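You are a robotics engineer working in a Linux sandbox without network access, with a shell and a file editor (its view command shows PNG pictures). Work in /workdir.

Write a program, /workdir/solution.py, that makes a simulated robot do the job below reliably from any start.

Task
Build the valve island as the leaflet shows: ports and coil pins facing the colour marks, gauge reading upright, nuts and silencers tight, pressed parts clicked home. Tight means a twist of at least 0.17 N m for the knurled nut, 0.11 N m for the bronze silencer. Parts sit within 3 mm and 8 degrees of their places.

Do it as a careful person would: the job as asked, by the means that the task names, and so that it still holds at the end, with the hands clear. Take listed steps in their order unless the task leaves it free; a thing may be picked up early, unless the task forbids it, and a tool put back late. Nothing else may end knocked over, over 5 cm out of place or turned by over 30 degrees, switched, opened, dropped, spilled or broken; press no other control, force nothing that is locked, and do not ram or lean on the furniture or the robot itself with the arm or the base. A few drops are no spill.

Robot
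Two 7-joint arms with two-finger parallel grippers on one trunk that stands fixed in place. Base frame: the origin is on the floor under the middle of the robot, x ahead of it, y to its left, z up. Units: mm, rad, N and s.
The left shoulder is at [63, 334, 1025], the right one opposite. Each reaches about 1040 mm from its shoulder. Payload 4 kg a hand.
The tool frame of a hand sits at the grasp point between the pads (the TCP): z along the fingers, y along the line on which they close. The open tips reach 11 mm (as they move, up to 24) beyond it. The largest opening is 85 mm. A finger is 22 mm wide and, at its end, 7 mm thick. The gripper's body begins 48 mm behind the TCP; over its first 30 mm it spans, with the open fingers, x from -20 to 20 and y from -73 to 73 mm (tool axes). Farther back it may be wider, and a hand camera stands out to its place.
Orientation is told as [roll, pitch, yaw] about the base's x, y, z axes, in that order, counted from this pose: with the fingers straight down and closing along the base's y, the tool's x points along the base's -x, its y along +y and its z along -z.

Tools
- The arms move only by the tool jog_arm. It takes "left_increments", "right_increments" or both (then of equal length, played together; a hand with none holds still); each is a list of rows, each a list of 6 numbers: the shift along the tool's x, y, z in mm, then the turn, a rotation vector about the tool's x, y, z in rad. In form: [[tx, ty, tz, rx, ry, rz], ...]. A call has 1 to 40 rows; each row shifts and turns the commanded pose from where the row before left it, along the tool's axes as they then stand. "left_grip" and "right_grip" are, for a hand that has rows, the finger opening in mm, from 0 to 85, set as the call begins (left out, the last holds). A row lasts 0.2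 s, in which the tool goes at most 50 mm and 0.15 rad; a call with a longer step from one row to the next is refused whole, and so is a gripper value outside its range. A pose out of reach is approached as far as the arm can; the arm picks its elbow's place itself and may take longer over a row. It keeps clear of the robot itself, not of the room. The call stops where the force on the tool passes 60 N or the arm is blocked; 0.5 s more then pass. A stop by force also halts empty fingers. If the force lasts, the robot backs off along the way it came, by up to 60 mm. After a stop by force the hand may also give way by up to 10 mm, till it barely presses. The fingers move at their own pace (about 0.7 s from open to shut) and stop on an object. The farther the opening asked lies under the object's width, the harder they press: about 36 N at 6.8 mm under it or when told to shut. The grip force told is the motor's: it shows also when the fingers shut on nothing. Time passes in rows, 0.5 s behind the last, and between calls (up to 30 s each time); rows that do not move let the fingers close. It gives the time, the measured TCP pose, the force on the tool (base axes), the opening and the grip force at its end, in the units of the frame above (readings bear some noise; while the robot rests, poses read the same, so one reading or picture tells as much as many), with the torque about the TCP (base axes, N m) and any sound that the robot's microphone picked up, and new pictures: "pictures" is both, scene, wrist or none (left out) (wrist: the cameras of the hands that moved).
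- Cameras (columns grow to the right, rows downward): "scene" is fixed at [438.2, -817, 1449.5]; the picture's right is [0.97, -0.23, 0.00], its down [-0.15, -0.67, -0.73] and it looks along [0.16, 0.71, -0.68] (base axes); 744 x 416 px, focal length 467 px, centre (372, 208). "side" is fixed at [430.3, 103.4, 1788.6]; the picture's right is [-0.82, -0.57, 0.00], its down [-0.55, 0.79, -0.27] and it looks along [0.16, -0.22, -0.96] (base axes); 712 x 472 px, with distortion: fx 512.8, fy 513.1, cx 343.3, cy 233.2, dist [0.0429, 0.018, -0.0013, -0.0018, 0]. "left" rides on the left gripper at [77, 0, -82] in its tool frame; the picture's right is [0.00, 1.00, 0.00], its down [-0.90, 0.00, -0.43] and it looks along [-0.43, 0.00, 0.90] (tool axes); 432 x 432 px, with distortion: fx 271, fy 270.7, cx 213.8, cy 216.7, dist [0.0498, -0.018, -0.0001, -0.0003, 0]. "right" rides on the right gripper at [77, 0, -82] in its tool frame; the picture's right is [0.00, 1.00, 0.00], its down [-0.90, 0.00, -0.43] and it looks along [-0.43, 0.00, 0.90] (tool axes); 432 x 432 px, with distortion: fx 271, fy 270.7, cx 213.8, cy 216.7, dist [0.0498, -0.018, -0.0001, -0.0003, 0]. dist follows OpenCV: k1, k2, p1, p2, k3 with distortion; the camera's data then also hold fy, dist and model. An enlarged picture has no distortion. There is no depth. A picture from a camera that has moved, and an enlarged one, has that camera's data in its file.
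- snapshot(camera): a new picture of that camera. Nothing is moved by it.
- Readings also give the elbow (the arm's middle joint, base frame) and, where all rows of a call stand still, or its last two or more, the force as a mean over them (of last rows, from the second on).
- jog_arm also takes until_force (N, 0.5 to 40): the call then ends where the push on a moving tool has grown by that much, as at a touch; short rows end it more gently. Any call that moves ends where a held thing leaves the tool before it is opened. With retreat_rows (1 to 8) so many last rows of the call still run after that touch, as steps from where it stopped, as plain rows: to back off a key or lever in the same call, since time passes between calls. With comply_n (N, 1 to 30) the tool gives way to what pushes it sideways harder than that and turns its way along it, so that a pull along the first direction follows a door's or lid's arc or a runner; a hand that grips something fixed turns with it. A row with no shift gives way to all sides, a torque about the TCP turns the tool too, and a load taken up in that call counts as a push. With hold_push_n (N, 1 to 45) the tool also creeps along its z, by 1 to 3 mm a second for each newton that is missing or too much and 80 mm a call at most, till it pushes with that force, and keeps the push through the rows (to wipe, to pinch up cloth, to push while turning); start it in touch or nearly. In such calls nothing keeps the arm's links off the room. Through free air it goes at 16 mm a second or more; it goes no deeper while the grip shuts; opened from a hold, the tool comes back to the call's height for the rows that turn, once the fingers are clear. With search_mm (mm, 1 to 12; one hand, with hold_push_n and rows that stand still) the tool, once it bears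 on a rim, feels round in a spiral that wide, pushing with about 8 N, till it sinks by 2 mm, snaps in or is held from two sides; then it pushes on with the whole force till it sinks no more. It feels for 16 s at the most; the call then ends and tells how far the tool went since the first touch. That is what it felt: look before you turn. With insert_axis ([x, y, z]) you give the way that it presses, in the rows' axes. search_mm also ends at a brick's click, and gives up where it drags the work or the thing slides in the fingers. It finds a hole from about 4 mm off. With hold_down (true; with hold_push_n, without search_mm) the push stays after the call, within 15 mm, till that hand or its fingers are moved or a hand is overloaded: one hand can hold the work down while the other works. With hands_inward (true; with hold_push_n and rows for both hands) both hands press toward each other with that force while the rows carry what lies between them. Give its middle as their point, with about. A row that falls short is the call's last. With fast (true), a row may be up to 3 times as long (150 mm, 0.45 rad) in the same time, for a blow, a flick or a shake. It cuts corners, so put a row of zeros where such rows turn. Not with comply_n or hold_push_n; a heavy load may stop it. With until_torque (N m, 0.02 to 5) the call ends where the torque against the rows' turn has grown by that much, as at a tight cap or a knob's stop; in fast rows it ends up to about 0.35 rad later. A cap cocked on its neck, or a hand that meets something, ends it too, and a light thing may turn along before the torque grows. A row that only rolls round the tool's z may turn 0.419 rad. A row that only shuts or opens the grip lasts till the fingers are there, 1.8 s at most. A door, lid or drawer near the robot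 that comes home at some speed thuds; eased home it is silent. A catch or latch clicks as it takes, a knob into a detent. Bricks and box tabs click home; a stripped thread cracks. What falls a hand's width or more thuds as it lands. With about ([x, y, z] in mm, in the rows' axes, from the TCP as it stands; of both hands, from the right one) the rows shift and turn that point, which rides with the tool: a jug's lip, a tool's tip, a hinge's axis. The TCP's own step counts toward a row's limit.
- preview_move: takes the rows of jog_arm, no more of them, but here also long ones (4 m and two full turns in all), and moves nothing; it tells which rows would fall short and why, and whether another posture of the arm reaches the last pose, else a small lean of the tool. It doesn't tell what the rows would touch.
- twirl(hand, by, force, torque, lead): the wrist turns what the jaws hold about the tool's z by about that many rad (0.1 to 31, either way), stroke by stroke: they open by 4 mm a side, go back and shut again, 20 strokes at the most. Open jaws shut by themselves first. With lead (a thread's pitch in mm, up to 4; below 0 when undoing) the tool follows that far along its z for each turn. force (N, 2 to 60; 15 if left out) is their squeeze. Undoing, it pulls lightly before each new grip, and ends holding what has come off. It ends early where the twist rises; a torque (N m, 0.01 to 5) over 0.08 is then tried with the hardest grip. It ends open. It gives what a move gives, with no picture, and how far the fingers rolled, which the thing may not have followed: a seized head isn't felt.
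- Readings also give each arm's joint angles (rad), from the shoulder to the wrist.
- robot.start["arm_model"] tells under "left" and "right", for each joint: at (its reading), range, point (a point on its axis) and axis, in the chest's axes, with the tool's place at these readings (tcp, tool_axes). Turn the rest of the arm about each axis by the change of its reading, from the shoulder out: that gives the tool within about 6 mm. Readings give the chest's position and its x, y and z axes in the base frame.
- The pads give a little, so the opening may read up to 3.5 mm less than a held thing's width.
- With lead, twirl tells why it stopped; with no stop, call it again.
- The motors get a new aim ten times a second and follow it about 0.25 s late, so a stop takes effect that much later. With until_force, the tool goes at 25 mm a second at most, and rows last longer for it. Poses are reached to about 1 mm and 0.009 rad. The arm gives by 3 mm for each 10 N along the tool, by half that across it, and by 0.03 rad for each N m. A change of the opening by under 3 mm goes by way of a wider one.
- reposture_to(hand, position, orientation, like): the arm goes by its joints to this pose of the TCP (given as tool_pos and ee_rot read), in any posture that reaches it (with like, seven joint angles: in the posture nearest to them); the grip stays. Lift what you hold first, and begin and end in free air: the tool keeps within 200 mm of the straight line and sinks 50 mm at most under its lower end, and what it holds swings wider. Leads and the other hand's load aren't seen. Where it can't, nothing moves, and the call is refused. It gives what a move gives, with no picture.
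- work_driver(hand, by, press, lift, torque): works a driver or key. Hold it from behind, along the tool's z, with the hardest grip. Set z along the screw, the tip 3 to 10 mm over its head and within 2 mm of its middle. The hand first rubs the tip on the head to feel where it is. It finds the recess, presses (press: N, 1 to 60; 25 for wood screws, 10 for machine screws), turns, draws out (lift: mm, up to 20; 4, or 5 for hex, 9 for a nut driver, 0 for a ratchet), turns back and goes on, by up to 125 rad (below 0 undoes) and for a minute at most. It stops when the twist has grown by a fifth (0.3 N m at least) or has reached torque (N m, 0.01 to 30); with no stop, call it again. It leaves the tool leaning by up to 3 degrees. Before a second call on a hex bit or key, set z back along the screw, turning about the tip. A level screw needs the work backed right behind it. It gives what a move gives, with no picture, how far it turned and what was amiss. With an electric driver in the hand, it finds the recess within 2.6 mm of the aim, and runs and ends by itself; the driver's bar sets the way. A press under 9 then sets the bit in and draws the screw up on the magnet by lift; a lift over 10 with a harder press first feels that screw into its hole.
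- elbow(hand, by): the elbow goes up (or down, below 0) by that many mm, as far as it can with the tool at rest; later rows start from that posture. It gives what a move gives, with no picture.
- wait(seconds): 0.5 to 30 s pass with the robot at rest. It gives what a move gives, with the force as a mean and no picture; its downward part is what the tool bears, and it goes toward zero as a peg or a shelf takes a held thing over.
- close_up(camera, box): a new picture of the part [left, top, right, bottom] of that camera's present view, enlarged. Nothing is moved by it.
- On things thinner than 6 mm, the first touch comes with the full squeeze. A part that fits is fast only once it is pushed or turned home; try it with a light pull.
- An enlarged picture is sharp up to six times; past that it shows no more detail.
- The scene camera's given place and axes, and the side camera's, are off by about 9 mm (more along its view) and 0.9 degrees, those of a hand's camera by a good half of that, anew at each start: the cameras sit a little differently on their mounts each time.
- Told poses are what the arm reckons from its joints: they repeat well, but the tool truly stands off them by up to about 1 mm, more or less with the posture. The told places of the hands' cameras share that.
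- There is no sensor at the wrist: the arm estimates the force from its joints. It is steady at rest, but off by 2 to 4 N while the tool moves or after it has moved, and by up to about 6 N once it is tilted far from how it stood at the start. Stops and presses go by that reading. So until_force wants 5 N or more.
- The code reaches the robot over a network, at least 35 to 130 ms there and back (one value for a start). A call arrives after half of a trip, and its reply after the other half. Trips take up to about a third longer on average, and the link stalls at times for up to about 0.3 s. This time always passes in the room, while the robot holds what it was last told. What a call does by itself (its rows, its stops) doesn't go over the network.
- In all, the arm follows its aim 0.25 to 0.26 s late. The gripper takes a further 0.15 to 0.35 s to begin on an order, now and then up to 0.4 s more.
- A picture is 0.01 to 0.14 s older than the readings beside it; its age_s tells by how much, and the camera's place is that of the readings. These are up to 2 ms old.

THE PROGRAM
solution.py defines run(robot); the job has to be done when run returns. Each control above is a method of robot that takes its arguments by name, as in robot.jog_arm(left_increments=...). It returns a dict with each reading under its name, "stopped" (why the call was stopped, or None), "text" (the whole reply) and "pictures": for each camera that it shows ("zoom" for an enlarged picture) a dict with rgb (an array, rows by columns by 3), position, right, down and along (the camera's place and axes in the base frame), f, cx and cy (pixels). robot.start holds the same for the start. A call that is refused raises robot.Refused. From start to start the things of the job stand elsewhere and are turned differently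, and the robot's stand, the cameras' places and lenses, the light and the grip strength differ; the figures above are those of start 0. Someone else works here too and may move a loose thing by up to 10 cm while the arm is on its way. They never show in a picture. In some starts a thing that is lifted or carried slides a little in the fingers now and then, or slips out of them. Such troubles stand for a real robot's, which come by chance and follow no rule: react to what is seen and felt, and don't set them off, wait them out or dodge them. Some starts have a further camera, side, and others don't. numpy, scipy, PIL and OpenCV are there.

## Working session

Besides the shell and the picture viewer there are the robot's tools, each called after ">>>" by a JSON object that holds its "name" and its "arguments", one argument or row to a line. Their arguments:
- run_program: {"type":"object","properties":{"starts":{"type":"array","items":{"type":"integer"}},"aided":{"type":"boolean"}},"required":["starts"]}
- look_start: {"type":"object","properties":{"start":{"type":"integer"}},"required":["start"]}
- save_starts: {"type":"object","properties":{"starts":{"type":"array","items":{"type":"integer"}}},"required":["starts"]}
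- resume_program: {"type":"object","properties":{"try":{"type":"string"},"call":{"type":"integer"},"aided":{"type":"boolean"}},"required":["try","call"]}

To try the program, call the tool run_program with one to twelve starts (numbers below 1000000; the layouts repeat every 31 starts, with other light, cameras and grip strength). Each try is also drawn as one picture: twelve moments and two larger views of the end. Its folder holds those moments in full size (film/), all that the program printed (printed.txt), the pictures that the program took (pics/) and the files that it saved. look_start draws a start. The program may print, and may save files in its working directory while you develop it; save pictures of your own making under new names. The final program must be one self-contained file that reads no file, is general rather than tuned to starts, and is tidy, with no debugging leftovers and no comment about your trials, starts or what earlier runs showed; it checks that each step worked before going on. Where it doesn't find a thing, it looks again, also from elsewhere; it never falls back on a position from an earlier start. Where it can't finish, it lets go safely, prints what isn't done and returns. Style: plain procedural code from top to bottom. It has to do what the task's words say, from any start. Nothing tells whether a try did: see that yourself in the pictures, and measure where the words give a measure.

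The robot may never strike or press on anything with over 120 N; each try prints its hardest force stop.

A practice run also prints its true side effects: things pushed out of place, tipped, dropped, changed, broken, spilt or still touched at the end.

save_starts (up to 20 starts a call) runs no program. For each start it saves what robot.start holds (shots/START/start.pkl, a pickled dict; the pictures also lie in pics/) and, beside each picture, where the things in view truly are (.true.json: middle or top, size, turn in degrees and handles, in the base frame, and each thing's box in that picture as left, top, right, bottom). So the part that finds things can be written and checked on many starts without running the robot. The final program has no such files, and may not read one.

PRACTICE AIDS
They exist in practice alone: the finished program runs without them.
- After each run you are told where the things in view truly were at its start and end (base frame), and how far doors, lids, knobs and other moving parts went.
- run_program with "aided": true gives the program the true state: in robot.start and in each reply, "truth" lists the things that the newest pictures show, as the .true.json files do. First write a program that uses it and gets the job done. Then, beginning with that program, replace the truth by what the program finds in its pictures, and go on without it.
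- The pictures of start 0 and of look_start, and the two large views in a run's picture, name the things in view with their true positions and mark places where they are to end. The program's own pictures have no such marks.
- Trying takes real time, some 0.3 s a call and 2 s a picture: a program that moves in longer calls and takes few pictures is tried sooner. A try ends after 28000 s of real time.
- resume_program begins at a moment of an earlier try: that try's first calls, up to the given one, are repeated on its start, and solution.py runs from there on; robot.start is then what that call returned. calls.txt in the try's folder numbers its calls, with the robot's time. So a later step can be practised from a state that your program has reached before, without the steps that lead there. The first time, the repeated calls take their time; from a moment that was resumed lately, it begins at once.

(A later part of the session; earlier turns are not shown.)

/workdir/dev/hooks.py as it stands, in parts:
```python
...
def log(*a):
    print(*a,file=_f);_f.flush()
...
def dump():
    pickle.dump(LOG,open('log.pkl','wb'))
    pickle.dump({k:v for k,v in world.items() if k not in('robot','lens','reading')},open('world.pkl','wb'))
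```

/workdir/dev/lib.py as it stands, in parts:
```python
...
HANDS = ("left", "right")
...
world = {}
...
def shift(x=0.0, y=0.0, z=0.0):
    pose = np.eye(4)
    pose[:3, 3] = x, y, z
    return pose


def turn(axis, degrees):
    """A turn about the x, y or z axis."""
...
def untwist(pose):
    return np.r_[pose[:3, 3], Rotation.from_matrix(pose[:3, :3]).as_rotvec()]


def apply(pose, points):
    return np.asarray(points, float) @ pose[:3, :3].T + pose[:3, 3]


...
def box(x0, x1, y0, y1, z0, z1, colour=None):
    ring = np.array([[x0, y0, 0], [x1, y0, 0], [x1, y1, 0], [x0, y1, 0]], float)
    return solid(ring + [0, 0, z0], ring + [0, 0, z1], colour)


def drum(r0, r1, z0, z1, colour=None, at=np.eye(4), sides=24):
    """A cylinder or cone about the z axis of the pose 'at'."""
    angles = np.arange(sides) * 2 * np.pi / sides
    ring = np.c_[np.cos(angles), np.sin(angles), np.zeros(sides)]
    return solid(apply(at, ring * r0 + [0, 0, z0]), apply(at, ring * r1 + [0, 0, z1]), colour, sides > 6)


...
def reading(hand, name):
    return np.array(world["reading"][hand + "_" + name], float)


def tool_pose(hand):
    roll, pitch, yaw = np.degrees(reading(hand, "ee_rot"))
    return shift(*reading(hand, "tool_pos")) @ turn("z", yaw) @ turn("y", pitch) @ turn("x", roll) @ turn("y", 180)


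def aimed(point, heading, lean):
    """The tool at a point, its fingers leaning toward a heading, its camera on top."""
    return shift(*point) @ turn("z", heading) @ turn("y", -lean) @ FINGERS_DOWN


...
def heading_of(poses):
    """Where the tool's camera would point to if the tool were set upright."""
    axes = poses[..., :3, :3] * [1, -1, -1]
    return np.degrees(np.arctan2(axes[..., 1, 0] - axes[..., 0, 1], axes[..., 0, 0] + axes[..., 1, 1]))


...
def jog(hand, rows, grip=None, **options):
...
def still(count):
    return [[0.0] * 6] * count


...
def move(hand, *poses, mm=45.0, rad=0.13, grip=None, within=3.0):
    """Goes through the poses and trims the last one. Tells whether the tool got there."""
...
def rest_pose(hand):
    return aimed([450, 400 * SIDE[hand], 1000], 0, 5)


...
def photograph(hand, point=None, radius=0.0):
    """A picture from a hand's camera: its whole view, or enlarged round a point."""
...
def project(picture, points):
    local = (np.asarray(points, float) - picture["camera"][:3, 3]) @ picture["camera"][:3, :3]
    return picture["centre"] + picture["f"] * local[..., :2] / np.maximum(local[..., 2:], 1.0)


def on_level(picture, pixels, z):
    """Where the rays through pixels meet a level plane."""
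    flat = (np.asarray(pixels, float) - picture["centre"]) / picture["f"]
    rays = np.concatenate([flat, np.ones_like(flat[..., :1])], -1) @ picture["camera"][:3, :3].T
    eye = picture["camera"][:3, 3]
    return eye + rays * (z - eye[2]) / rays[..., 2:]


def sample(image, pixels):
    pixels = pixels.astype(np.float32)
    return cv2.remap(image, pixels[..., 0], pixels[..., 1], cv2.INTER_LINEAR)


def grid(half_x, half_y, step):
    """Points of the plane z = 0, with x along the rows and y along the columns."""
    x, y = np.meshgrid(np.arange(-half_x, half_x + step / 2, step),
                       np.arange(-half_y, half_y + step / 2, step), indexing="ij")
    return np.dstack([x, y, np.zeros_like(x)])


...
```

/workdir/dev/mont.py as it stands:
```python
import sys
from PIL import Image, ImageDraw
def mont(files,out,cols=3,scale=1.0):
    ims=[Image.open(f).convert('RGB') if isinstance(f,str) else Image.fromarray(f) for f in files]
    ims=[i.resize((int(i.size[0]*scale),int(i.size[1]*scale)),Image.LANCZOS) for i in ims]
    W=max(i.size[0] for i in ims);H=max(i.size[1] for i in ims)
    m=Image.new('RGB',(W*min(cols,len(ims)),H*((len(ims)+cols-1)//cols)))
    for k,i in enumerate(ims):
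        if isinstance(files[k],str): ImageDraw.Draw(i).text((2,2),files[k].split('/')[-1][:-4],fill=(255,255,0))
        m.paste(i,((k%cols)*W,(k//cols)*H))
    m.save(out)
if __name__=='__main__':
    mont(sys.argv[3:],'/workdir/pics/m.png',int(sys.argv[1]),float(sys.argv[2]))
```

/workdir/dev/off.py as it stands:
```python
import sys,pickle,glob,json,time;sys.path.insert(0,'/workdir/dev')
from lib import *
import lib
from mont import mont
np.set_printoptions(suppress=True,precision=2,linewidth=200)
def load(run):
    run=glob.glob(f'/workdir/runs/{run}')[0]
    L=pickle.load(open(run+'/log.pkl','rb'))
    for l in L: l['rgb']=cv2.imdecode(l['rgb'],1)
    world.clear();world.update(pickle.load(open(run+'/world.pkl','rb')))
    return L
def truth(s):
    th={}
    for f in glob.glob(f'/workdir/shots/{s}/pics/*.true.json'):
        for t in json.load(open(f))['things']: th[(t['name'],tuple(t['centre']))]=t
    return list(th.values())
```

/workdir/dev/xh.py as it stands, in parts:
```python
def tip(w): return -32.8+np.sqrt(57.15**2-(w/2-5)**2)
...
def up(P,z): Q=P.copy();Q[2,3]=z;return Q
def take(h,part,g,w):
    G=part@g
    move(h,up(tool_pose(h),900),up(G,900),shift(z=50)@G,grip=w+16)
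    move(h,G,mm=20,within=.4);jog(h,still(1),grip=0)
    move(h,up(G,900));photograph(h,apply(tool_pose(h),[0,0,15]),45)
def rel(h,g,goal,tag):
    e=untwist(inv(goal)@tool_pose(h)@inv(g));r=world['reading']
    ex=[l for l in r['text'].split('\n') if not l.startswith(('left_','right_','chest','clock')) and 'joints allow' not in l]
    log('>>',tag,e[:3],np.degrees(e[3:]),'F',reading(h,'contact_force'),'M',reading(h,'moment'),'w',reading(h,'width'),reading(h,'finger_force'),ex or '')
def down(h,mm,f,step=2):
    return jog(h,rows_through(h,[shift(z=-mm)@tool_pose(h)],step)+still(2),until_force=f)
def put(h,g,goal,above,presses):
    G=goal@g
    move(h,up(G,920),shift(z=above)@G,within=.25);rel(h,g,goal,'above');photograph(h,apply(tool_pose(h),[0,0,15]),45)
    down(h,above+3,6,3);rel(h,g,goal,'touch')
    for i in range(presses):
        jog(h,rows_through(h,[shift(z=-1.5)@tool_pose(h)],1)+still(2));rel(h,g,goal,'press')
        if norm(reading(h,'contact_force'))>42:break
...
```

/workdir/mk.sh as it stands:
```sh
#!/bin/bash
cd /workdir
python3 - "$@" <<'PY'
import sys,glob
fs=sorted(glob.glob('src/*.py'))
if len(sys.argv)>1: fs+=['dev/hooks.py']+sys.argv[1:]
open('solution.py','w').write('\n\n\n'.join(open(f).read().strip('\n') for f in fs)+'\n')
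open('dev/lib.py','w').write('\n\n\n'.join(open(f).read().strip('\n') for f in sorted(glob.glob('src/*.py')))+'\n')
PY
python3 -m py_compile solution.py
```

```bash
cd /workdir; R=$(ls -d runs/* | tail -1); grep -v "^  #" $R/log.txt | cut -c1-220; grep "^  #" $R/log.txt | sed -n 1,22p | sed 's/ \[.*//' | cut -c1-150
```

```text
>> start [ 0.27 -0.25  7.48] [ 0.   -0.4   0.05] F [1.  2.1 1.1] M [-0.18  0.1   0.16] w 24.0 38.3 ["stopped in row 5 (left hand): the force on the tool changed by as much as was asked; the commanded pose now lies on the
   truth [([626.0, 24.0, 849.0], -165.0, 0)]
>> turn [-0.12 -0.39  7.28] [  0.05  -0.25 -69.06] F [-1.8  2.7 -0.4] M [-0.33  0.15  0.12] w 23.1 39.3 
   truth [([626.0, 24.0, 849.0], 132.0, 0)]
roll 7 1.8 2 1 2.700000000000017
   truth [([626.0, 24.0, 849.0], 60.0, 0)]
roll 7 2.5 2 1 2.799999999999983
   truth [([626.0, 24.0, 848.0], -48.0, 0)]
roll 7 1.8 2 2 3.8000000000000114
   truth [([626.0, 24.0, 848.0], -124.0, 0)]
roll 8 2.2 4 2 6.0
   truth [([626.0, 24.0, 847.0], 12.0, 0)]
roll 8 2.2 5 2 7.300000000000011
   truth [([626.0, 24.0, 846.0], 127.0, 0)]
roll 8 2.2 5 2 7.400000000000006
   truth [([626.0, 24.0, 845.0], -155.0, 0)]
roll 8 2.2 5 2 7.199999999999989
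   truth [([626.0, 24.0, 844.0], -83.0, 0)]
>> free [ 0.   -0.15 -0.3 ] [-0.11  0.01 15.01] F [-1.1  2.4 -1.2] M [-0.2  -0.3  -0.15] w 31.3 0.1 
>> grip [ 0.02 -0.11 -0.19] [ 0.   -0.04 14.95] F [-0.9  2.1 -0.8] M [-0.28 -0.11 -0.03] w 24.8 10.2 
>> turn [-0.05 -0.42 -0.39] [ -0.01  -0.1  -14.86] F [-0.6  3.   0.3] M [-0.25  0.01 -0.03] w 24.5 10.4 
>> hold [-0.05 -0.42 -0.39] [ -0.01  -0.1  -14.86] F [-0.6  2.9  0.4] M [-0.22  0.   -0.01] w 24.5 10.2 
>> open [-0.05 -0.42 -0.39] [ -0.01  -0.1  -14.86] F [-0.6  3.1  0.5] M [-0.38 -0.06 -0.06] w 30.8 0.1 
   truth [([626.0, 24.0, 844.0], -113.0, 0)]
>> free [0.1  0.32 0.21] [ 0.37 -0.05 14.89] F [0. 3. 0.] M [-0.42 -0.06 -0.22] w 30.8 0.1 
>> grip [0.11 0.09 0.41] [ 0.27 -0.06 14.95] F [1.1 0.9 0.3] M [-0.42  0.09 -0.24] w 24.5 17.7 
>> turn [-0.07 -0.05  0.3 ] [  0.16  -0.   -14.78] F [ 1.8 -0.2 -0.1] M [-0.37 -0.05 -0.07] w 24.5 17.7 
>> hold [-0.08 -0.07  0.3 ] [  0.11   0.01 -14.81] F [ 1.9 -0.1  0.1] M [-0.42 -0.02 -0.04] w 24.5 17.6 
>> open [-0.07  0.73  0.  ] [  0.11   0.01 -14.81] F [-0.1  2.7  0.5] M [-0.15  0.1  -0.07] w 30.8 0.1 
   truth [([626.0, 24.0, 844.0], -142.0, 0)]
>> free [-0.44  0.53  0.1 ] [ 0.15  0.1  14.96] F [0.1 3.4 0.9] M [-0.25  0.16 -0.19] w 30.8 0.0 
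>> grip [-0.42 -0.06  0.9 ] [ 0.2   0.05 14.81] F [-0.1  3.7  3.4] M [-0.38  0.11 -0.26] w 23.6 38.7 
>> turn [-0.42 -0.1   1.  ] [  0.16   0.   -12.32] F [-0.3  1.3  1.8] M [-0.16 -0.05  0.13] w 23.1 39.2 ['stopped in row 11 (left hand): the torque grew by the amount asked; the commanded pose is now the measured one']
>> hold [-0.42 -0.13  1.  ] [  0.11   0.01 -12.34] F [-0.8  1.3  1.2] M [-0.15 -0.06  0.07] w 23.1 39.1 
>> open [-0.42 -0.13  1.  ] [  0.11   0.01 -12.34] F [-0.9  1.7  0.4] M [-0.22 -0.05  0.13] w 31.3 0.1 
   truth [([626.0, 24.0, 844.0], -169.0, 0)]
>> grip [-0.1  -0.22 -0.  ] [-0.22  0.05 14.74] F [1.6 1.1 1.8] M [-0.29  0.31 -0.13] w 24.8 38.7 
>> step [-0.14 -0.29 -0.01] [-0.22  0.11 11.01] F [-0.2  1.8  0.9] M [-0.23 -0.01 -0.12] w 24.8 38.3 
>> step [-0.16 -0.25 -0.1 ] [-0.11  0.07  6.99] F [0.3 1.9 1.7] M [-0.25  0.21 -0.02] w 24.8 38.8 
>> step [-0.23 -0.16 -0.2 ] [-0.11  0.07  2.98] F [1. 3. 1.] M [-0.27  0.15 -0.03] w 24.8 38.9 
>> step [-0.24 -0.15 -0.21] [-0.05  0.13 -1.07] F [0.7 2.3 1.1] M [-0.29  0.11  0.14] w 24.8 39.3 
>> step [-0.04 -0.14 -0.2 ] [-0.05  0.08 -4.91] F [1.3 2.5 1.1] M [-0.11  0.17 -0.06] w 24.8 39.2 
>> step [ 0.01 -0.16 -0.2 ] [-0.1   0.08 -8.95] F [0.6 2.6 0.3] M [-0.29  0.03 -0.1 ] w 24.8 38.9 
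>> step [-0.27 -0.25 -0.1 ] [ -0.09   0.09 -12.84] F [0.4 1.7 0.1] M [-0.14  0.    0.01] w 24.8 39.0 
>> step [-0.26 -0.29 -0.1 ] [ -0.09   0.09 -16.4 ] F [ 0.2  1.2 -0.1] M [-0.06 -0.06  0.3 ] w 24.8 38.1 
>> step [-0.23 -0.55 -0.09] [ -0.16  -0.01 -19.74] F [-0.7 -0.9  0.8] M [-0.28  0.02  0.76] w 25.2 38.3 
>> step [ 0.2  -0.69  0.43] [ -0.09  -0.2  -23.42] F [ 1.8 -2.   0.4] M [-0.11 -0.03  0.87] w 25.7 39.1 
>> step [ 0.83 -1.06  1.19] [  0.13   0.11 -27.53] F [ 1.6 -1.2  0.2] M [-0.13 -0.11  0.86] w 26.0 38.8 
>> step [ 1.82 -1.86  2.36] [ -0.04  -0.51 -31.71] F [ 4.2 -2.2  0.3] M [-0.32  0.05  0.73] w 26.0 38.9 
>> open [ 2.2  -2.11  2.77] [  0.18  -0.7  -31.82] F [0.9 3.  1.1] M [-0.25  0.17 -0.21] w 31.6 0.0 
   truth [([626.0, 24.0, 844.0], 140.0, 0)]
  #1 run/nut/photograph/photograph close_up pic0 (0.6s)
  #2 _run_code/<module>/run/jog jog_arm {'left_increments': 3} t 148.2 (2.7s)
  #3 run/nut/photograph/photograph close_up pic1 (0.6s)
  #4 _run_code/<module>/run/jog jog_arm {'left_increments': 1, 'left_grip': 32.0} t 149.5 (1.1s)
  #5 <module>/run/move/jog jog_arm {'left_increments': 14} t 152.9 (2.3s)
  #6 <module>/run/move/jog jog_arm {'left_increments': 2} t 153.8 (0.6s)
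  #7 <module>/run/move/jog jog_arm {'left_increments': 2} t 154.8 (0.6s)
  #8 <module>/run/move/jog jog_arm {'left_increments': 2} t 155.8 (0.9s)
  #9 <module>/run/move/jog jog_arm {'left_increments': 2} t 156.8 (0.7s)
  #10 _run_code/<module>/run/jog jog_arm {'left_increments': 1, 'left_grip': 26.5} t 158.5 (1.0s)
  #11 <module>/run/move/jog jog_arm {'left_increments': 2} t 159.5 (0.6s)
  #12 <module>/run/move/jog jog_arm {'left_increments': 2} t 160.5 (0.9s)
  #13 <module>/run/move/jog jog_arm {'left_increments': 2} t 161.6 (0.8s)
  #14 <module>/run/move/jog jog_arm {'left_increments': 2} t 162.6 (0.7s)
  #15 _run_code/<module>/run/jog jog_arm {'left_increments': 11} t 165.3 (2.5s)
  #16 run/nut/photograph/photograph close_up pic2 (0.8s)
  #17 <module>/run/move/jog jog_arm {'left_increments': 2} t 166.4 (0.7s)
  #18 <module>/run/move/jog jog_arm {'left_increments': 2} t 167.4 (0.7s)
  #19 <module>/run/move/jog jog_arm {'left_increments': 2} t 168.4 (0.6s)
  #20 <module>/run/move/jog jog_arm {'left_increments': 2} t 169.4 (0.7s)
  #21 _run_code/<module>/run/jog jog_arm {'left_increments': 11} t 172.2 (2.9s)
  #22 run/nut/photograph/photograph close_up pic3 (0.6s)
```

```bash
cd /workdir; cat > dev/x3.py <<'EOF'
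def nut(h):
    photograph(h,apply(tool_pose(h),[0,0,15]),40);log('   truth',[(t['centre'],t['yaw'],t['tilt']) for t in TRUTH[0] if t['centre'][2]>830])
def rows_of(path): return [untwist(inv(a)@b).tolist() for a,b in zip(path,path[1:])]
def run(robot):
  try:
    world.update({'robot':robot,'reading':robot.start,'lens':{h:dict(rgb=np.zeros((432,432,3)),f=271,cx=213.8,cy=216.7) for h in HANDS},'mount error':{h:np.eye(4) for h in HANDS}})
    M=shift(618.22,24.11,776)@turn('z',.27);world['manifold']={'left':M};h='left'
    goal=M@shift(8,0,58)
    jog(h,[[0,0,0.1,0,0,.4]]*2)
    jog(h,still(1),grip=32)
    def at(z,hd=0): return goal@turn('z',hd)@aimed([3,0,z],0,25)@shift(z=-tip(26))
    move(h,at(11));jog(h,still(1),grip=26.5);nut(h)
    for z,a,b,n,per in ((11,10,3,2,1),(10,12,4,2,1),(10,9,3.5,2,2),(9,11,4,2,2),(9,14,5,2,1),(8,12,4,2,1),(7,12,4,2,1),(7,12,4,2,1),(6,12,4,2,1),(6,12,4,2,1),(6,12,4,2,1),(6,12,4,2,1),(6,12,4,2,1)):
        move(h,at(z));C=tool_pose(h);path=[C]
        for i in range(n):
            for s in (1,-1):
                path+=[shift(s*x,-s*b)@C for x in np.linspace(-a,a,per+1)]
        path+=[shift(-a*.6)@C,C]
        t=world['reading']['clock'];jog(h,rows_of(path));log('roll',a,b,n,per,round(world['reading']['clock']-t,1));nut(h)
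    g=inv(goal)@at(6.5)
    for grip in (23,22,21,20,18.5,0,0):
        jog(h,still(1),grip=31);move(h,at(6.5,20))
        jog(h,still(1),grip=grip)
        jog(h,rows_of([at(6.5,20-5*i) for i in range(9)])+still(3));rel(h,g,goal,'turn')
        jog(h,still(3),grip=31);rel(h,g,goal,'open');nut(h)
    for w in (0,25,45):
        move(h,up(tool_pose(h),900),aimed([618,130,900],0,0),aimed([618,130,808],0,0),grip=w);down(h,14,6,1);log('tip',w,reading(h,'tool_pos')[2]-776)
  finally: dump()
EOF
./mk.sh dev/xh.py dev/x3.py
```

```text
(no output)
```

>>> {"name": "resume_program", "arguments": {
  "try": "runs/008_start9",
  "call": 95,
  "aided": true
}}

```text
start 9: the program ran to its end; ended at 283 s after 92 calls; force stops 0; side effects: none; picture: runs/010_start9/film.png
truly, at the start (base frame, mm): solenoid coil middle [487.0, 54.0, 755.0], turned -73.0 degrees; solenoid coil middle [436.0, 307.0, 755.0], turned 13.0 degrees; solenoid coil middle [515.0, -128.0, 755.0], turned 73.0 degrees; solenoid coil middle [400.0, 95.0, 755.0], turned 71.0 degrees; red valve middle [708.0, 407.0, 775.0], turned 45.0 degrees; knurled nut middle [471.0, 230.0, 747.0], turned -174.0 degrees; yellow valve middle [674.0, 282.0, 775.0], turned 11.0 degrees; knurled nut middle [476.0, -336.0, 747.0], turned 122.0 degrees; green valve middle [543.0, 270.0, 775.0], turned -46.0 degrees; knurled nut middle [688.0, -178.0, 747.0], turned -171.0 degrees; blue valve middle [523.0, 161.0, 775.0], turned -20.0 degrees; knurled nut middle [486.0, 1.0, 747.0], turned 156.0 degrees; blanking plate middle [415.0, -79.0, 748.0], turned -108.0 degrees; bronze silencer middle [541.0, -432.0, 762.0], turned 32.0 degrees; bronze silencer middle [488.0, -81.0, 762.0], turned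 -13.0 degrees; air coupling middle [543.0, -194.0, 766.0], turned -141.0 degrees
truly, at the end (base frame, mm): solenoid coil middle [618.0, 24.0, 819.0], turned -90.0 degrees; solenoid coil middle [436.0, 307.0, 755.0], turned 13.0 degrees; solenoid coil middle [515.0, -128.0, 755.0], turned 73.0 degrees; solenoid coil middle [400.0, 95.0, 755.0], turned 71.0 degrees; red valve middle [708.0, 407.0, 775.0], turned 45.0 degrees; knurled nut middle [626.0, 24.0, 842.0], turned 168.0 degrees; yellow valve middle [674.0, 282.0, 775.0], turned 11.0 degrees; knurled nut middle [476.0, -336.0, 747.0], turned 122.0 degrees; green valve middle [614.0, 24.0, 811.0], turned -89.0 degrees; knurled nut middle [688.0, -178.0, 747.0], turned -171.0 degrees; blue valve middle [523.0, 161.0, 775.0], turned -20.0 degrees; knurled nut middle [486.0, 1.0, 747.0], turned 156.0 degrees; blanking plate middle [415.0, -79.0, 748.0], turned -108.0 degrees; bronze silencer middle [541.0, -432.0, 762.0], turned 32.0 degrees; bronze silencer middle [488.0, -81.0, 762.0], turned -13.0 degrees; air coupling middle [543.0, -194.0, 766.0], turned -141.0 degrees
```

```bash
cd /workdir; R=$(ls -d runs/* | tail -1); grep -v "^  #" $R/log.txt | cut -c1-200
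```

```text
   truth [([626.0, 24.0, 849.0], 156.0, 0)]
roll 10 3 2 1 2.6
   truth [([626.0, 24.0, 848.0], 15.0, 0)]
roll 12 4 2 1 2.6
   truth [([626.0, 24.0, 848.0], 170.0, 0)]
roll 9 3.5 2 2 3.4
   truth [([626.0, 24.0, 847.0], 23.0, 0)]
roll 11 4 2 2 3.4
   truth [([626.0, 24.0, 847.0], -168.0, 0)]
roll 14 5 2 1 2.6
   truth [([626.0, 24.0, 846.0], -32.0, 0)]
roll 12 4 2 1 2.6
   truth [([626.0, 24.0, 845.0], 149.0, 0)]
roll 12 4 2 1 2.8
   truth [([626.0, 24.0, 845.0], -31.0, 0)]
roll 12 4 2 1 2.6
   truth [([626.0, 24.0, 844.0], 137.0, 0)]
roll 12 4 2 1 2.5
   truth [([626.0, 24.0, 843.0], -66.0, 0)]
roll 12 4 2 1 2.6
   truth [([626.0, 24.0, 842.0], 76.0, 0)]
roll 12 4 2 1 2.6
   truth [([626.0, 24.0, 842.0], -144.0, 0)]
roll 12 4 2 1 2.6
   truth [([626.0, 24.0, 842.0], -177.0, 0)]
roll 12 4 2 1 2.6
   truth [([626.0, 24.0, 842.0], -178.0, 0)]
>> turn [ 0.45 -0.37  0.47] [  0.17  -0.24 -19.97] F [-1.4  2.2  0.7] M [-0.03 -0.3   0.01] w 23.1 1.3 
>> open [ 0.4  -0.35  0.45] [  0.19  -0.13 -19.97] F [-1.2  1.7  0.6] M [ 0.05 -0.15 -0.04] w 31.3 0.0 
   truth [([626.0, 24.0, 842.0], -178.0, 0)]
>> turn [-0.64 -0.09 -0.37] [ -0.19   0.11 -19.82] F [-0.6  2.8  0.5] M [-0.03 -0.01 -0.12] w 23.1 5.3 
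>> open [-0.64 -0.19 -0.37] [ -0.19   0.11 -19.82] F [-0.2  1.4  0.7] M [-0.09 -0.03 -0.21] w 30.8 0.0 
   truth [([626.0, 24.0, 842.0], -178.0, 0)]
>> turn [-0.44 -0.19  0.23] [  0.13   0.11 -20.25] F [0.4 2.6 1.4] M [-0.22  0.11 -0.07] w 23.1 9.4 
>> open [-0.54 -0.19  0.23] [  0.13   0.11 -20.25] F [0.5 2.2 1.2] M [-0.22  0.29  0.11] w 30.8 0.0 
   truth [([626.0, 24.0, 842.0], -178.0, 0)]
>> turn [-0.4  -0.3  -0.43] [ -0.14  -0.19 -19.95] F [-2.1  4.4 -0.3] M [-0.22 -0.22 -0.08] w 23.1 16.7 
>> open [-0.4  -0.3  -0.33] [ -0.14  -0.19 -19.95] F [-1.3  3.  -0.3] M [-0.22 -0.29 -0.21] w 31.6 0.0 
   truth [([626.0, 24.0, 842.0], -178.0, 0)]
>> turn [-0.06 -0.23  0.08] [  0.39   0.42 -20.21] F [0.1 1.7 0.8] M [-0.09 -0.01 -0.05] w 23.6 22.1 
>> open [-0.05 -0.2   0.18] [  0.34   0.43 -19.72] F [0.2 2.3 0.4] M [-0.25 -0.03 -0.14] w 30.8 0.1 
   truth [([626.0, 24.0, 842.0], 178.0, 0)]
>> turn [ 0.28 -0.32  0.29] [ -0.17  -0.36 -19.83] F [-0.5  0.5  0.8] M [-0.41 -0.12  0.26] w 24.8 38.5 
>> open [0.19 0.88 0.29] [ -0.07  -0.38 -20.24] F [-0.1  3.2  0.7] M [-0.48  0.05 -0.18] w 31.6 0.0 
   truth [([626.0, 24.0, 842.0], 168.0, 0)]
>> turn [ 0.03 -0.33  0.2 ] [  0.26   0.27 -19.57] F [-1.   1.6  1.3] M [-0.03 -0.09  0.04] w 24.8 38.9 
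>> open [ 0.02 -0.33  0.12] [ -0.07   0.21 -19.83] F [-0.6  1.3  1. ] M [-0.05 -0.06  0.04] w 30.4 0.0 
   truth [([626.0, 24.0, 842.0], 168.0, 0)]
tip 0 23.700000000000045
tip 25 23.799999999999955
tip 45 21.799999999999955
```

```bash
cd /workdir
grep -n "^roll" -A1 runs/010_start9/log.txt | tail -5 | cut -c1-80; cat > dev/x3.py <<'EOF'
def nut(h):
    photograph(h,apply(tool_pose(h),[0,0,15]),40);log('   truth',[(t['centre'],t['yaw'],t['tilt']) for t in TRUTH[0] if (t['centre'][2]>830 if h=='left' else 'sil' in t['name'] and t['centre'][2]>780)])
def rows_of(path): return [untwist(inv(a)@b).tolist() for a,b in zip(path,path[1:])]
def short(h,tag):
    r=world['reading'];ex=[l[:40] for l in r['text'].split('\n') if not l.startswith(('left_','right_','chest','clock')) and 'joints allow' not in l]
    return f"{tag} {heading_of(tool_pose(h)):.0f}: {reading(h,'moment')[2]} w{reading(h,'width')} {ex or ''}|"
def run(robot):
  try:
    world.update({'robot':robot,'reading':robot.start,'lens':{h:dict(rgb=np.zeros((432,432,3)),f=271,cx=213.8,cy=216.7) for h in HANDS},'mount error':{h:np.eye(4) for h in HANDS}})
    M=shift(618.,24.3,776)@turn('z',.1);world['manifold']={'left':M,'right':M};h='left'
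    goal=M@shift(8,0,58)
    def at(z,hd=0,lean=25): return goal@turn('z',hd)@aimed([3,0,z],0,lean)@shift(z=-23.8)
    def sweep(z,a0,n,st,lean=25):
        jog(h,still(1),grip=31);move(h,at(z,a0,lean));o=short(h,'free');jog(h,still(1),grip=0);o+=short(h,'grip')
        for i in range(n): jog(h,rows_of([at(z,-st*i,lean),at(z,-st*i-st,lean)])+still(1));o+=short(h,'')
        jog(h,still(1),grip=31);log(o+short(h,'open'));nut(h)
    sweep(6.5,20,14,4)
    move(h,up(tool_pose(h),920),rest_pose(h));h='right'
    g=aimed([0,0,30],0,25)@shift(z=11-23.8);goal=M@shift(26,-162,-8)
    take(h,shift(541,-432,740),g,20);put(h,g,goal,12,0);nut(h)
    C=tool_pose(h);jog(h,rows_of([goal@turn('z',-7*i)@inv(goal)@C for i in range(6)]));jog(h,still(1),grip=21);nut(h)
    for k in range(7):
        move(h,at(27-k*.7));C=tool_pose(h);path=[C];a,b=12,4
        for i in range(2):
            for s in (1,-1): path+=[shift(s*x,-s*b)@C for x in (-a,a)]
        jog(h,rows_of(path+[shift(-a*.6)@C,C]));nut(h)
    sweep(23,25,12,4)
    move(h,at(23,25,10),grip=34)
    sweep(11.5,30,16,4,10)
  finally: dump()
EOF
./mk.sh dev/xh.py dev/x3.py; head -3 runs/010_start9/calls.txt;  tail -2 runs/010_start9/calls.txt
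```

```text
64:roll 12 4 2 1 2.6
65-  #41 run/nut/photograph/photograph close_up pic12 (0.7s)
--
69:roll 12 4 2 1 2.6
70-  #44 run/nut/photograph/photograph close_up pic13 (1.0s)
1 5.8 s jog_arm
2 11.6 s jog_arm
3 14.7 s jog_arm
186 279.6 s jog_arm
187 283.1 s jog_arm
```

>>> {"name": "resume_program", "arguments": {
  "try": "runs/010_start9",
  "call": 138,
  "aided": true
}}

```text
start 9: the program ran to its end; ended at 319 s after 100 calls; force stops 0; side effects: none; picture: runs/011_start9/film.png
truly, at the start (base frame, mm): solenoid coil middle [487.0, 54.0, 755.0], turned -73.0 degrees; solenoid coil middle [436.0, 307.0, 755.0], turned 13.0 degrees; solenoid coil middle [515.0, -128.0, 755.0], turned 73.0 degrees; solenoid coil middle [400.0, 95.0, 755.0], turned 71.0 degrees; red valve middle [708.0, 407.0, 775.0], turned 45.0 degrees; knurled nut middle [471.0, 230.0, 747.0], turned -174.0 degrees; yellow valve middle [674.0, 282.0, 775.0], turned 11.0 degrees; knurled nut middle [476.0, -336.0, 747.0], turned 122.0 degrees; green valve middle [543.0, 270.0, 775.0], turned -46.0 degrees; knurled nut middle [688.0, -178.0, 747.0], turned -171.0 degrees; blue valve middle [523.0, 161.0, 775.0], turned -20.0 degrees; knurled nut middle [486.0, 1.0, 747.0], turned 156.0 degrees; blanking plate middle [415.0, -79.0, 748.0], turned -108.0 degrees; bronze silencer middle [541.0, -432.0, 762.0], turned 32.0 degrees; bronze silencer middle [488.0, -81.0, 762.0], turned -13.0 degrees; air coupling middle [543.0, -194.0, 766.0], turned -141.0 degrees
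truly, at the end (base frame, mm): solenoid coil middle [618.0, 24.0, 819.0], turned -90.0 degrees; solenoid coil middle [436.0, 307.0, 755.0], turned 13.0 degrees; solenoid coil middle [515.0, -128.0, 755.0], turned 73.0 degrees; solenoid coil middle [400.0, 95.0, 755.0], turned 71.0 degrees; red valve middle [708.0, 407.0, 775.0], turned 45.0 degrees; knurled nut middle [626.0, 24.0, 842.0], turned 168.0 degrees; yellow valve middle [674.0, 282.0, 775.0], turned 11.0 degrees; knurled nut middle [476.0, -336.0, 747.0], turned 122.0 degrees; green valve middle [614.0, 24.0, 811.0], turned -89.0 degrees; knurled nut middle [698.0, -149.0, 747.0], turned -163.0 degrees; blue valve middle [523.0, 161.0, 775.0], turned -20.0 degrees; knurled nut middle [486.0, 1.0, 747.0], turned 156.0 degrees; blanking plate middle [415.0, -79.0, 748.0], turned -108.0 degrees; bronze silencer middle [644.0, -138.0, 790.0], turned 32.0 degrees; bronze silencer middle [488.0, -81.0, 762.0], turned -13.0 degrees; air coupling middle [543.0, -194.0, 766.0], turned -141.0 degrees
```

```bash
cd /workdir; R=$(ls -d runs/* | tail -1); grep -v "^  #" $R/log.txt | cut -c1-700
```

```text
free 20: -0.08 w31.3 |grip 20: 0.06 w23.6 | 17: 0.28 w23.6 | 13: 0.3 w23.6 | 9: 0.37 w23.6 | 5: 0.15 w24.0 | 1: 0.12 w24.5 | -4: 0.21 w24.8 | -7: 0.22 w24.8 | -11: 0.27 w24.8 | -16: 0.18 w24.8 | -20: -0.05 w24.8 | -24: 0.06 w24.5 | -28: 0.06 w24.0 | -32: -0.15 w23.1 | -35: 0.36 w23.1 |open -36: 0.07 w31.3 |
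   truth [([626.0, 24.0, 842.0], 168.0, 0)]
>> above [-0.49 -0.32 12.3 ] [-0.1   0.02 -0.13] F [ 2.4  0.  -3.4] M [-0.01 -0.09  0.01] w 20.1 38.8 
>> touch [ 0.1  -0.37  5.41] [-0.16 -0.1  -0.26] F [ 2.4  0.9 -1.8] M [-0.21 -0.02  0.05] w 19.6 39.1 ["stopped in row 6 (right hand): the force on the tool changed by as much as was asked; the commanded pose now lies on the row's line, as far along as the tool got"]
   truth [([644.0, -138.0, 795.0], 31.0, 0)]
   truth [([644.0, -138.0, 795.0], -5.0, 0)]
   truth [([644.0, -138.0, 795.0], 147.0, 0)]
   truth [([644.0, -138.0, 794.0], -65.0, 0)]
   truth [([644.0, -138.0, 793.0], 84.0, 0)]
   truth [([644.0, -138.0, 792.0], -113.0, 0)]
   truth [([644.0, -138.0, 792.0], 51.0, 0)]
   truth [([644.0, -138.0, 791.0], -149.0, 0)]
   truth [([644.0, -138.0, 790.0], 44.0, 0)]
free 25: 0.2 w31.3 |grip 25: 0.18 w18.4 | 21: 0.27 w18.4 | 18: 0.3 w18.4 | 14: 0.29 w18.4 | 9: 0.23 w18.4 | 5: 0.12 w18.0 | 2: 0.21 w18.4 | -3: 0.05 w18.4 | -7: 0.17 w18.4 | -11: 0.18 w18.4 | -14: 0.22 w18.0 | -19: 0.27 w18.4 | -22: 0.18 w18.4 |open -23: -0.02 w31.6 |
   truth [([644.0, -138.0, 790.0], 32.0, 0)]
free 30: 0.05 w30.8 |grip 30: 0.01 w22.8 | 27: 0.32 w22.8 | 22: 0.12 w22.8 | 18: 0.1 w22.4 | 14: -0.01 w21.9 | 10: -0.16 w21.2 | 6: -0.14 w20.4 | 2: 0.03 w20.1 | -1: 0.58 w20.4 | -5: 0.62 w20.7 | -9: 0.5 w21.6 | -13: 0.52 w21.9 | -17: 0.44 w22.4 | -21: 0.41 w22.8 | -25: 0.41 w22.8 | -29: 0.27 w22.8 | -34: 0.16 w22.8 |open -34: 0.0 w31.3 |
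   truth [([644.0, -138.0, 790.0], 32.0, 0)]
```

```bash
cd /workdir
cat > src/20_models.py <<'EOF'
# ---------------------------------------------------------------- the things

# The manifold's frame lies on its top at the middle station; x points away from the colour marks.
BENCH_HEIGHT = 740.0
MANIFOLD_HEIGHT = 36.0
STATIONS = (108.0, 54.0, 0.0, -54.0, -108.0)
EXHAUST_PORTS = ((26.0, -162.0), (-26.0, -162.0))
GAUGE_PORT = (26.0, -220.0)
AIR_PORT = (-30.0, -220.0)
VALVE_COLOURS = ("red", "yellow", "green", "blue")


# A part's frame lies under its middle or bore, and is turned like the manifold's once it is fitted.
def valve_solids(colour):
    solids = [box(-30, 30, -15, 15, 0, 9.5), box(-29.7, 29.7, -14.7, 14.7, 9.5, 27.8, colour),
              drum(4.5, 4.5, 28, 58, at=shift(8)), drum(4, 4, 58, 69.5, at=shift(8)),
              drum(3, 3, 27.8, 28, at=shift(-23.3))]
    for side in (-1, 1):
        port = shift(0, 7 * side, 18) @ turn("y", -90)
        solids += [drum(5, 5, 30, 37.3, at=port), drum(5, 5, 37.3, 39.3, at=port),
                   box(-8, 20, 13 * side - 1.2, 13 * side + 1.2, 27.8, 30, colour)]
    return solids


SOLIDS = {
    **{colour + " valve": valve_solids(colour) for colour in VALVE_COLOURS},
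    "plate": [box(-30, 30, -15, 15, 0, 15.8, "black"), drum(2.8, 2.8, -0.1, 0, "black", shift(21)),
              drum(2.8, 2.8, -0.1, 0, "black", shift(-21))],
    "coil": [box(-16, 12, -11, 11, 0, 30, "black"), drum(5, 5, 30, 30.1, "black"), drum(5, 5, -0.1, 0, "black"),
             box(-26, -16, -3.2, 3.2, 23.2, 24), box(-26, -16, 5.1, 5.9, 7.7, 14), box(-26, -16, -5.9, -5.1, 7.7, 14)],
    "nut": [drum(12.1, 12.1, 3, 14.6, "yellow"), drum(10, 10, 0, 3, "yellow"),
            drum(4.3, 4.3, 14.9, 15), drum(4.3, 4.3, -0.1, 0)],
    "silencer": [drum(9.8, 8.4, 16.5, 43.3, "bronze"), drum(10.7, 10.7, 8, 16.5, "yellow"),
                 drum(6.3, 6.3, 0, 8, "yellow")],
    "coupling": [drum(11.5, 11.5, 25.5, 45.3, "blue"), drum(10.2, 10.2, 14, 25.5), drum(5, 5, 0, 14),
                 drum(9, 9, 45.3, 52), drum(5.4, 5.4, 52, 52.1, "blue")],
    "gauge": [drum(20, 20, 24, 46, "black"), drum(18, 18, 46, 46.1, "white"), drum(7, 7, 14, 24), drum(4, 4, 0, 14)],
}
EOF
./mk.sh; cat > t.py <<'EOF'
import sys;sys.path.insert(0,'dev')
from off import *
import collections
def tpose(t):
    n=t['name'];k=n if 'valve' in n else n.split()[-1]
    if t['tilt']: return k,None
    return k,shift(*t['centre'][:2],740)@turn('z',t['yaw']+90)@shift(4 if 'valve' in n else 7 if k=='coil' else 0)
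st=collections.defaultdict(list)
for s in (0,4,5,14,15):
    L=[l for l in load(f'007_start{s}') if l['tag']=='survey'];M=world['manifold']['left']
    for h in HANDS:
        tabs=[]
        for l in L:
            if l['hand']!=h: continue
            uv=grid(215.5,215.5,1)[...,1::-1]+215.5;q=apply(inv(M),on_level(l,uv,740))
            m=(q[...,0]>-260)&(q[...,0]<200)&(q[...,1]<480)&(q[...,1]>-600)&((q[...,0]<-80)|(q[...,1]>280)|(q[...,1]<-470))&(uv[...,1]<260)
            tabs.append(np.median(l['rgb'][m],0) if m.sum()>500 else [np.nan]*3)
        tab=np.nanmedian(tabs,0);print(s,h,np.array(tabs).ravel(),'finger',[int(np.median(l['rgb'][380:420,10:40])) for l in L if l['hand']==h])
        for l in L:
            if l['hand']!=h: continue
            im=cv2.GaussianBlur(l['rgb'].astype(np.float32),(0,0),.8)/tab*[.96,1,1.06];hsv=cv2.cvtColor(im.astype(np.float32),cv2.COLOR_RGB2HSV)
            for t in truth(s):
                k,P=tpose(t)
                if P is None: continue
                pts={'plate':[[-15,0,16],[15,0,16]],'coil':[[-11,0,30],[9,6,30]],'nut':[[8,0,15],[-8,0,15]],'silencer':[[0,0,44],[3,0,44]],'coupling':[[0,0,52],[1,0,52]]}.get(k,[[-14,6,28],[-14,-6,28]])
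                uv=project(l,apply(P,pts))
                if uv.min()<10 or uv.max()>420 or (uv[0,1]>265 and abs(uv[0,0]-216)>80): continue
                st[k].append(sample(hsv,uv[None])[0][0])
for k,v in st.items():
    v=np.array(v);print(k,len(v),*[f'{n} {np.percentile(v[:,i],[0,10,50,90,100])}' for i,n in enumerate('HSV')])
EOF
python3 t.py
```

```text
0 left [101. 108. 112. 108. 113. 117. 112. 118. 122. 106. 112. 116.] finger [39, 39, 39, 39]
0 right [ nan  nan  nan 108. 112. 114. 140. 144. 146. 119. 123. 125.] finger [44, 35, 46, 41]
4 left [128. 135. 140. 124. 129. 132. 128. 135. 138. 138. 146. 150.] finger [47, 44, 44, 49]
4 right [ nan  nan  nan 129. 136. 141. 133. 141. 146. 140. 149. 154.] finger [47, 47, 46, 47]
5 left [104. 105. 107. 110. 111. 114. 107. 107. 109. 111. 112. 115.] finger [31, 33, 31, 35]
5 right [ nan  nan  nan 133. 134. 141. 139. 141. 148. 141. 143. 150.] finger [45, 43, 43, 49]
14 left [148. 149. 152. 136. 136. 138. 150. 150. 151. 159. 160. 163.] finger [54, 47, 50, 58]
14 right [ nan  nan  nan 146. 146. 151. 160. 159. 164. 154. 154. 159.] finger [46, 49, 52, 50]
15 left [ 78.  80.  84. 105. 108. 111. 108. 111. 115. 115. 119. 123.] finger [28, 25, 26, 30]
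15 right [ nan  nan  nan  99. 102. 100. 101. 104. 102. 105. 108. 106.] finger [35, 31, 30, 34]
nut 43 H [ 29.63  43.97  44.71  48.76 125.44] S [0.03 0.45 0.56 0.59 0.62] V [0.38 0.97 1.11 1.5  1.7 ]
blue valve 10 H [219.07 219.28 220.45 221.48 221.57] S [0.62 0.66 0.68 0.7  0.7 ] V [1.09 1.18 1.25 1.36 1.48]
coil 38 H [ 83.39 191.95 211.66 236.6  258.5 ] S [0.   0.01 0.03 0.05 0.05] V [0.29 0.33 0.38 0.45 0.53]
red valve 10 H [2.07 2.17 2.56 2.67 2.87] S [0.61 0.62 0.68 0.69 0.71] V [1.09 1.12 1.32 1.46 1.49]
yellow valve 10 H [ 47.74  47.83  49.05  68.11 222.47] S [0.04 0.62 0.8  0.81 0.81] V [1.22 1.26 1.45 1.53 1.54]
green valve 10 H [141.28 141.96 142.73 143.61 144.04] S [0.5  0.55 0.61 0.63 0.63] V [0.9  0.93 1.04 1.17 1.29]
silencer 20 H [32.9  33.43 34.1  34.62 35.39] S [0.49 0.51 0.52 0.54 0.55] V [0.91 0.96 1.07 1.19 1.25]
coupling 4 H [219.47 219.78 220.68 220.95 220.98] S [0.47 0.47 0.5  0.55 0.56] V [0.38 0.4  0.45 0.47 0.47]
plate 8 H [225.12 228.84 232.63 238.61 241.  ] S [0.09 0.12 0.16 0.17 0.19] V [0.4  0.4  0.42 0.52 0.56]
```

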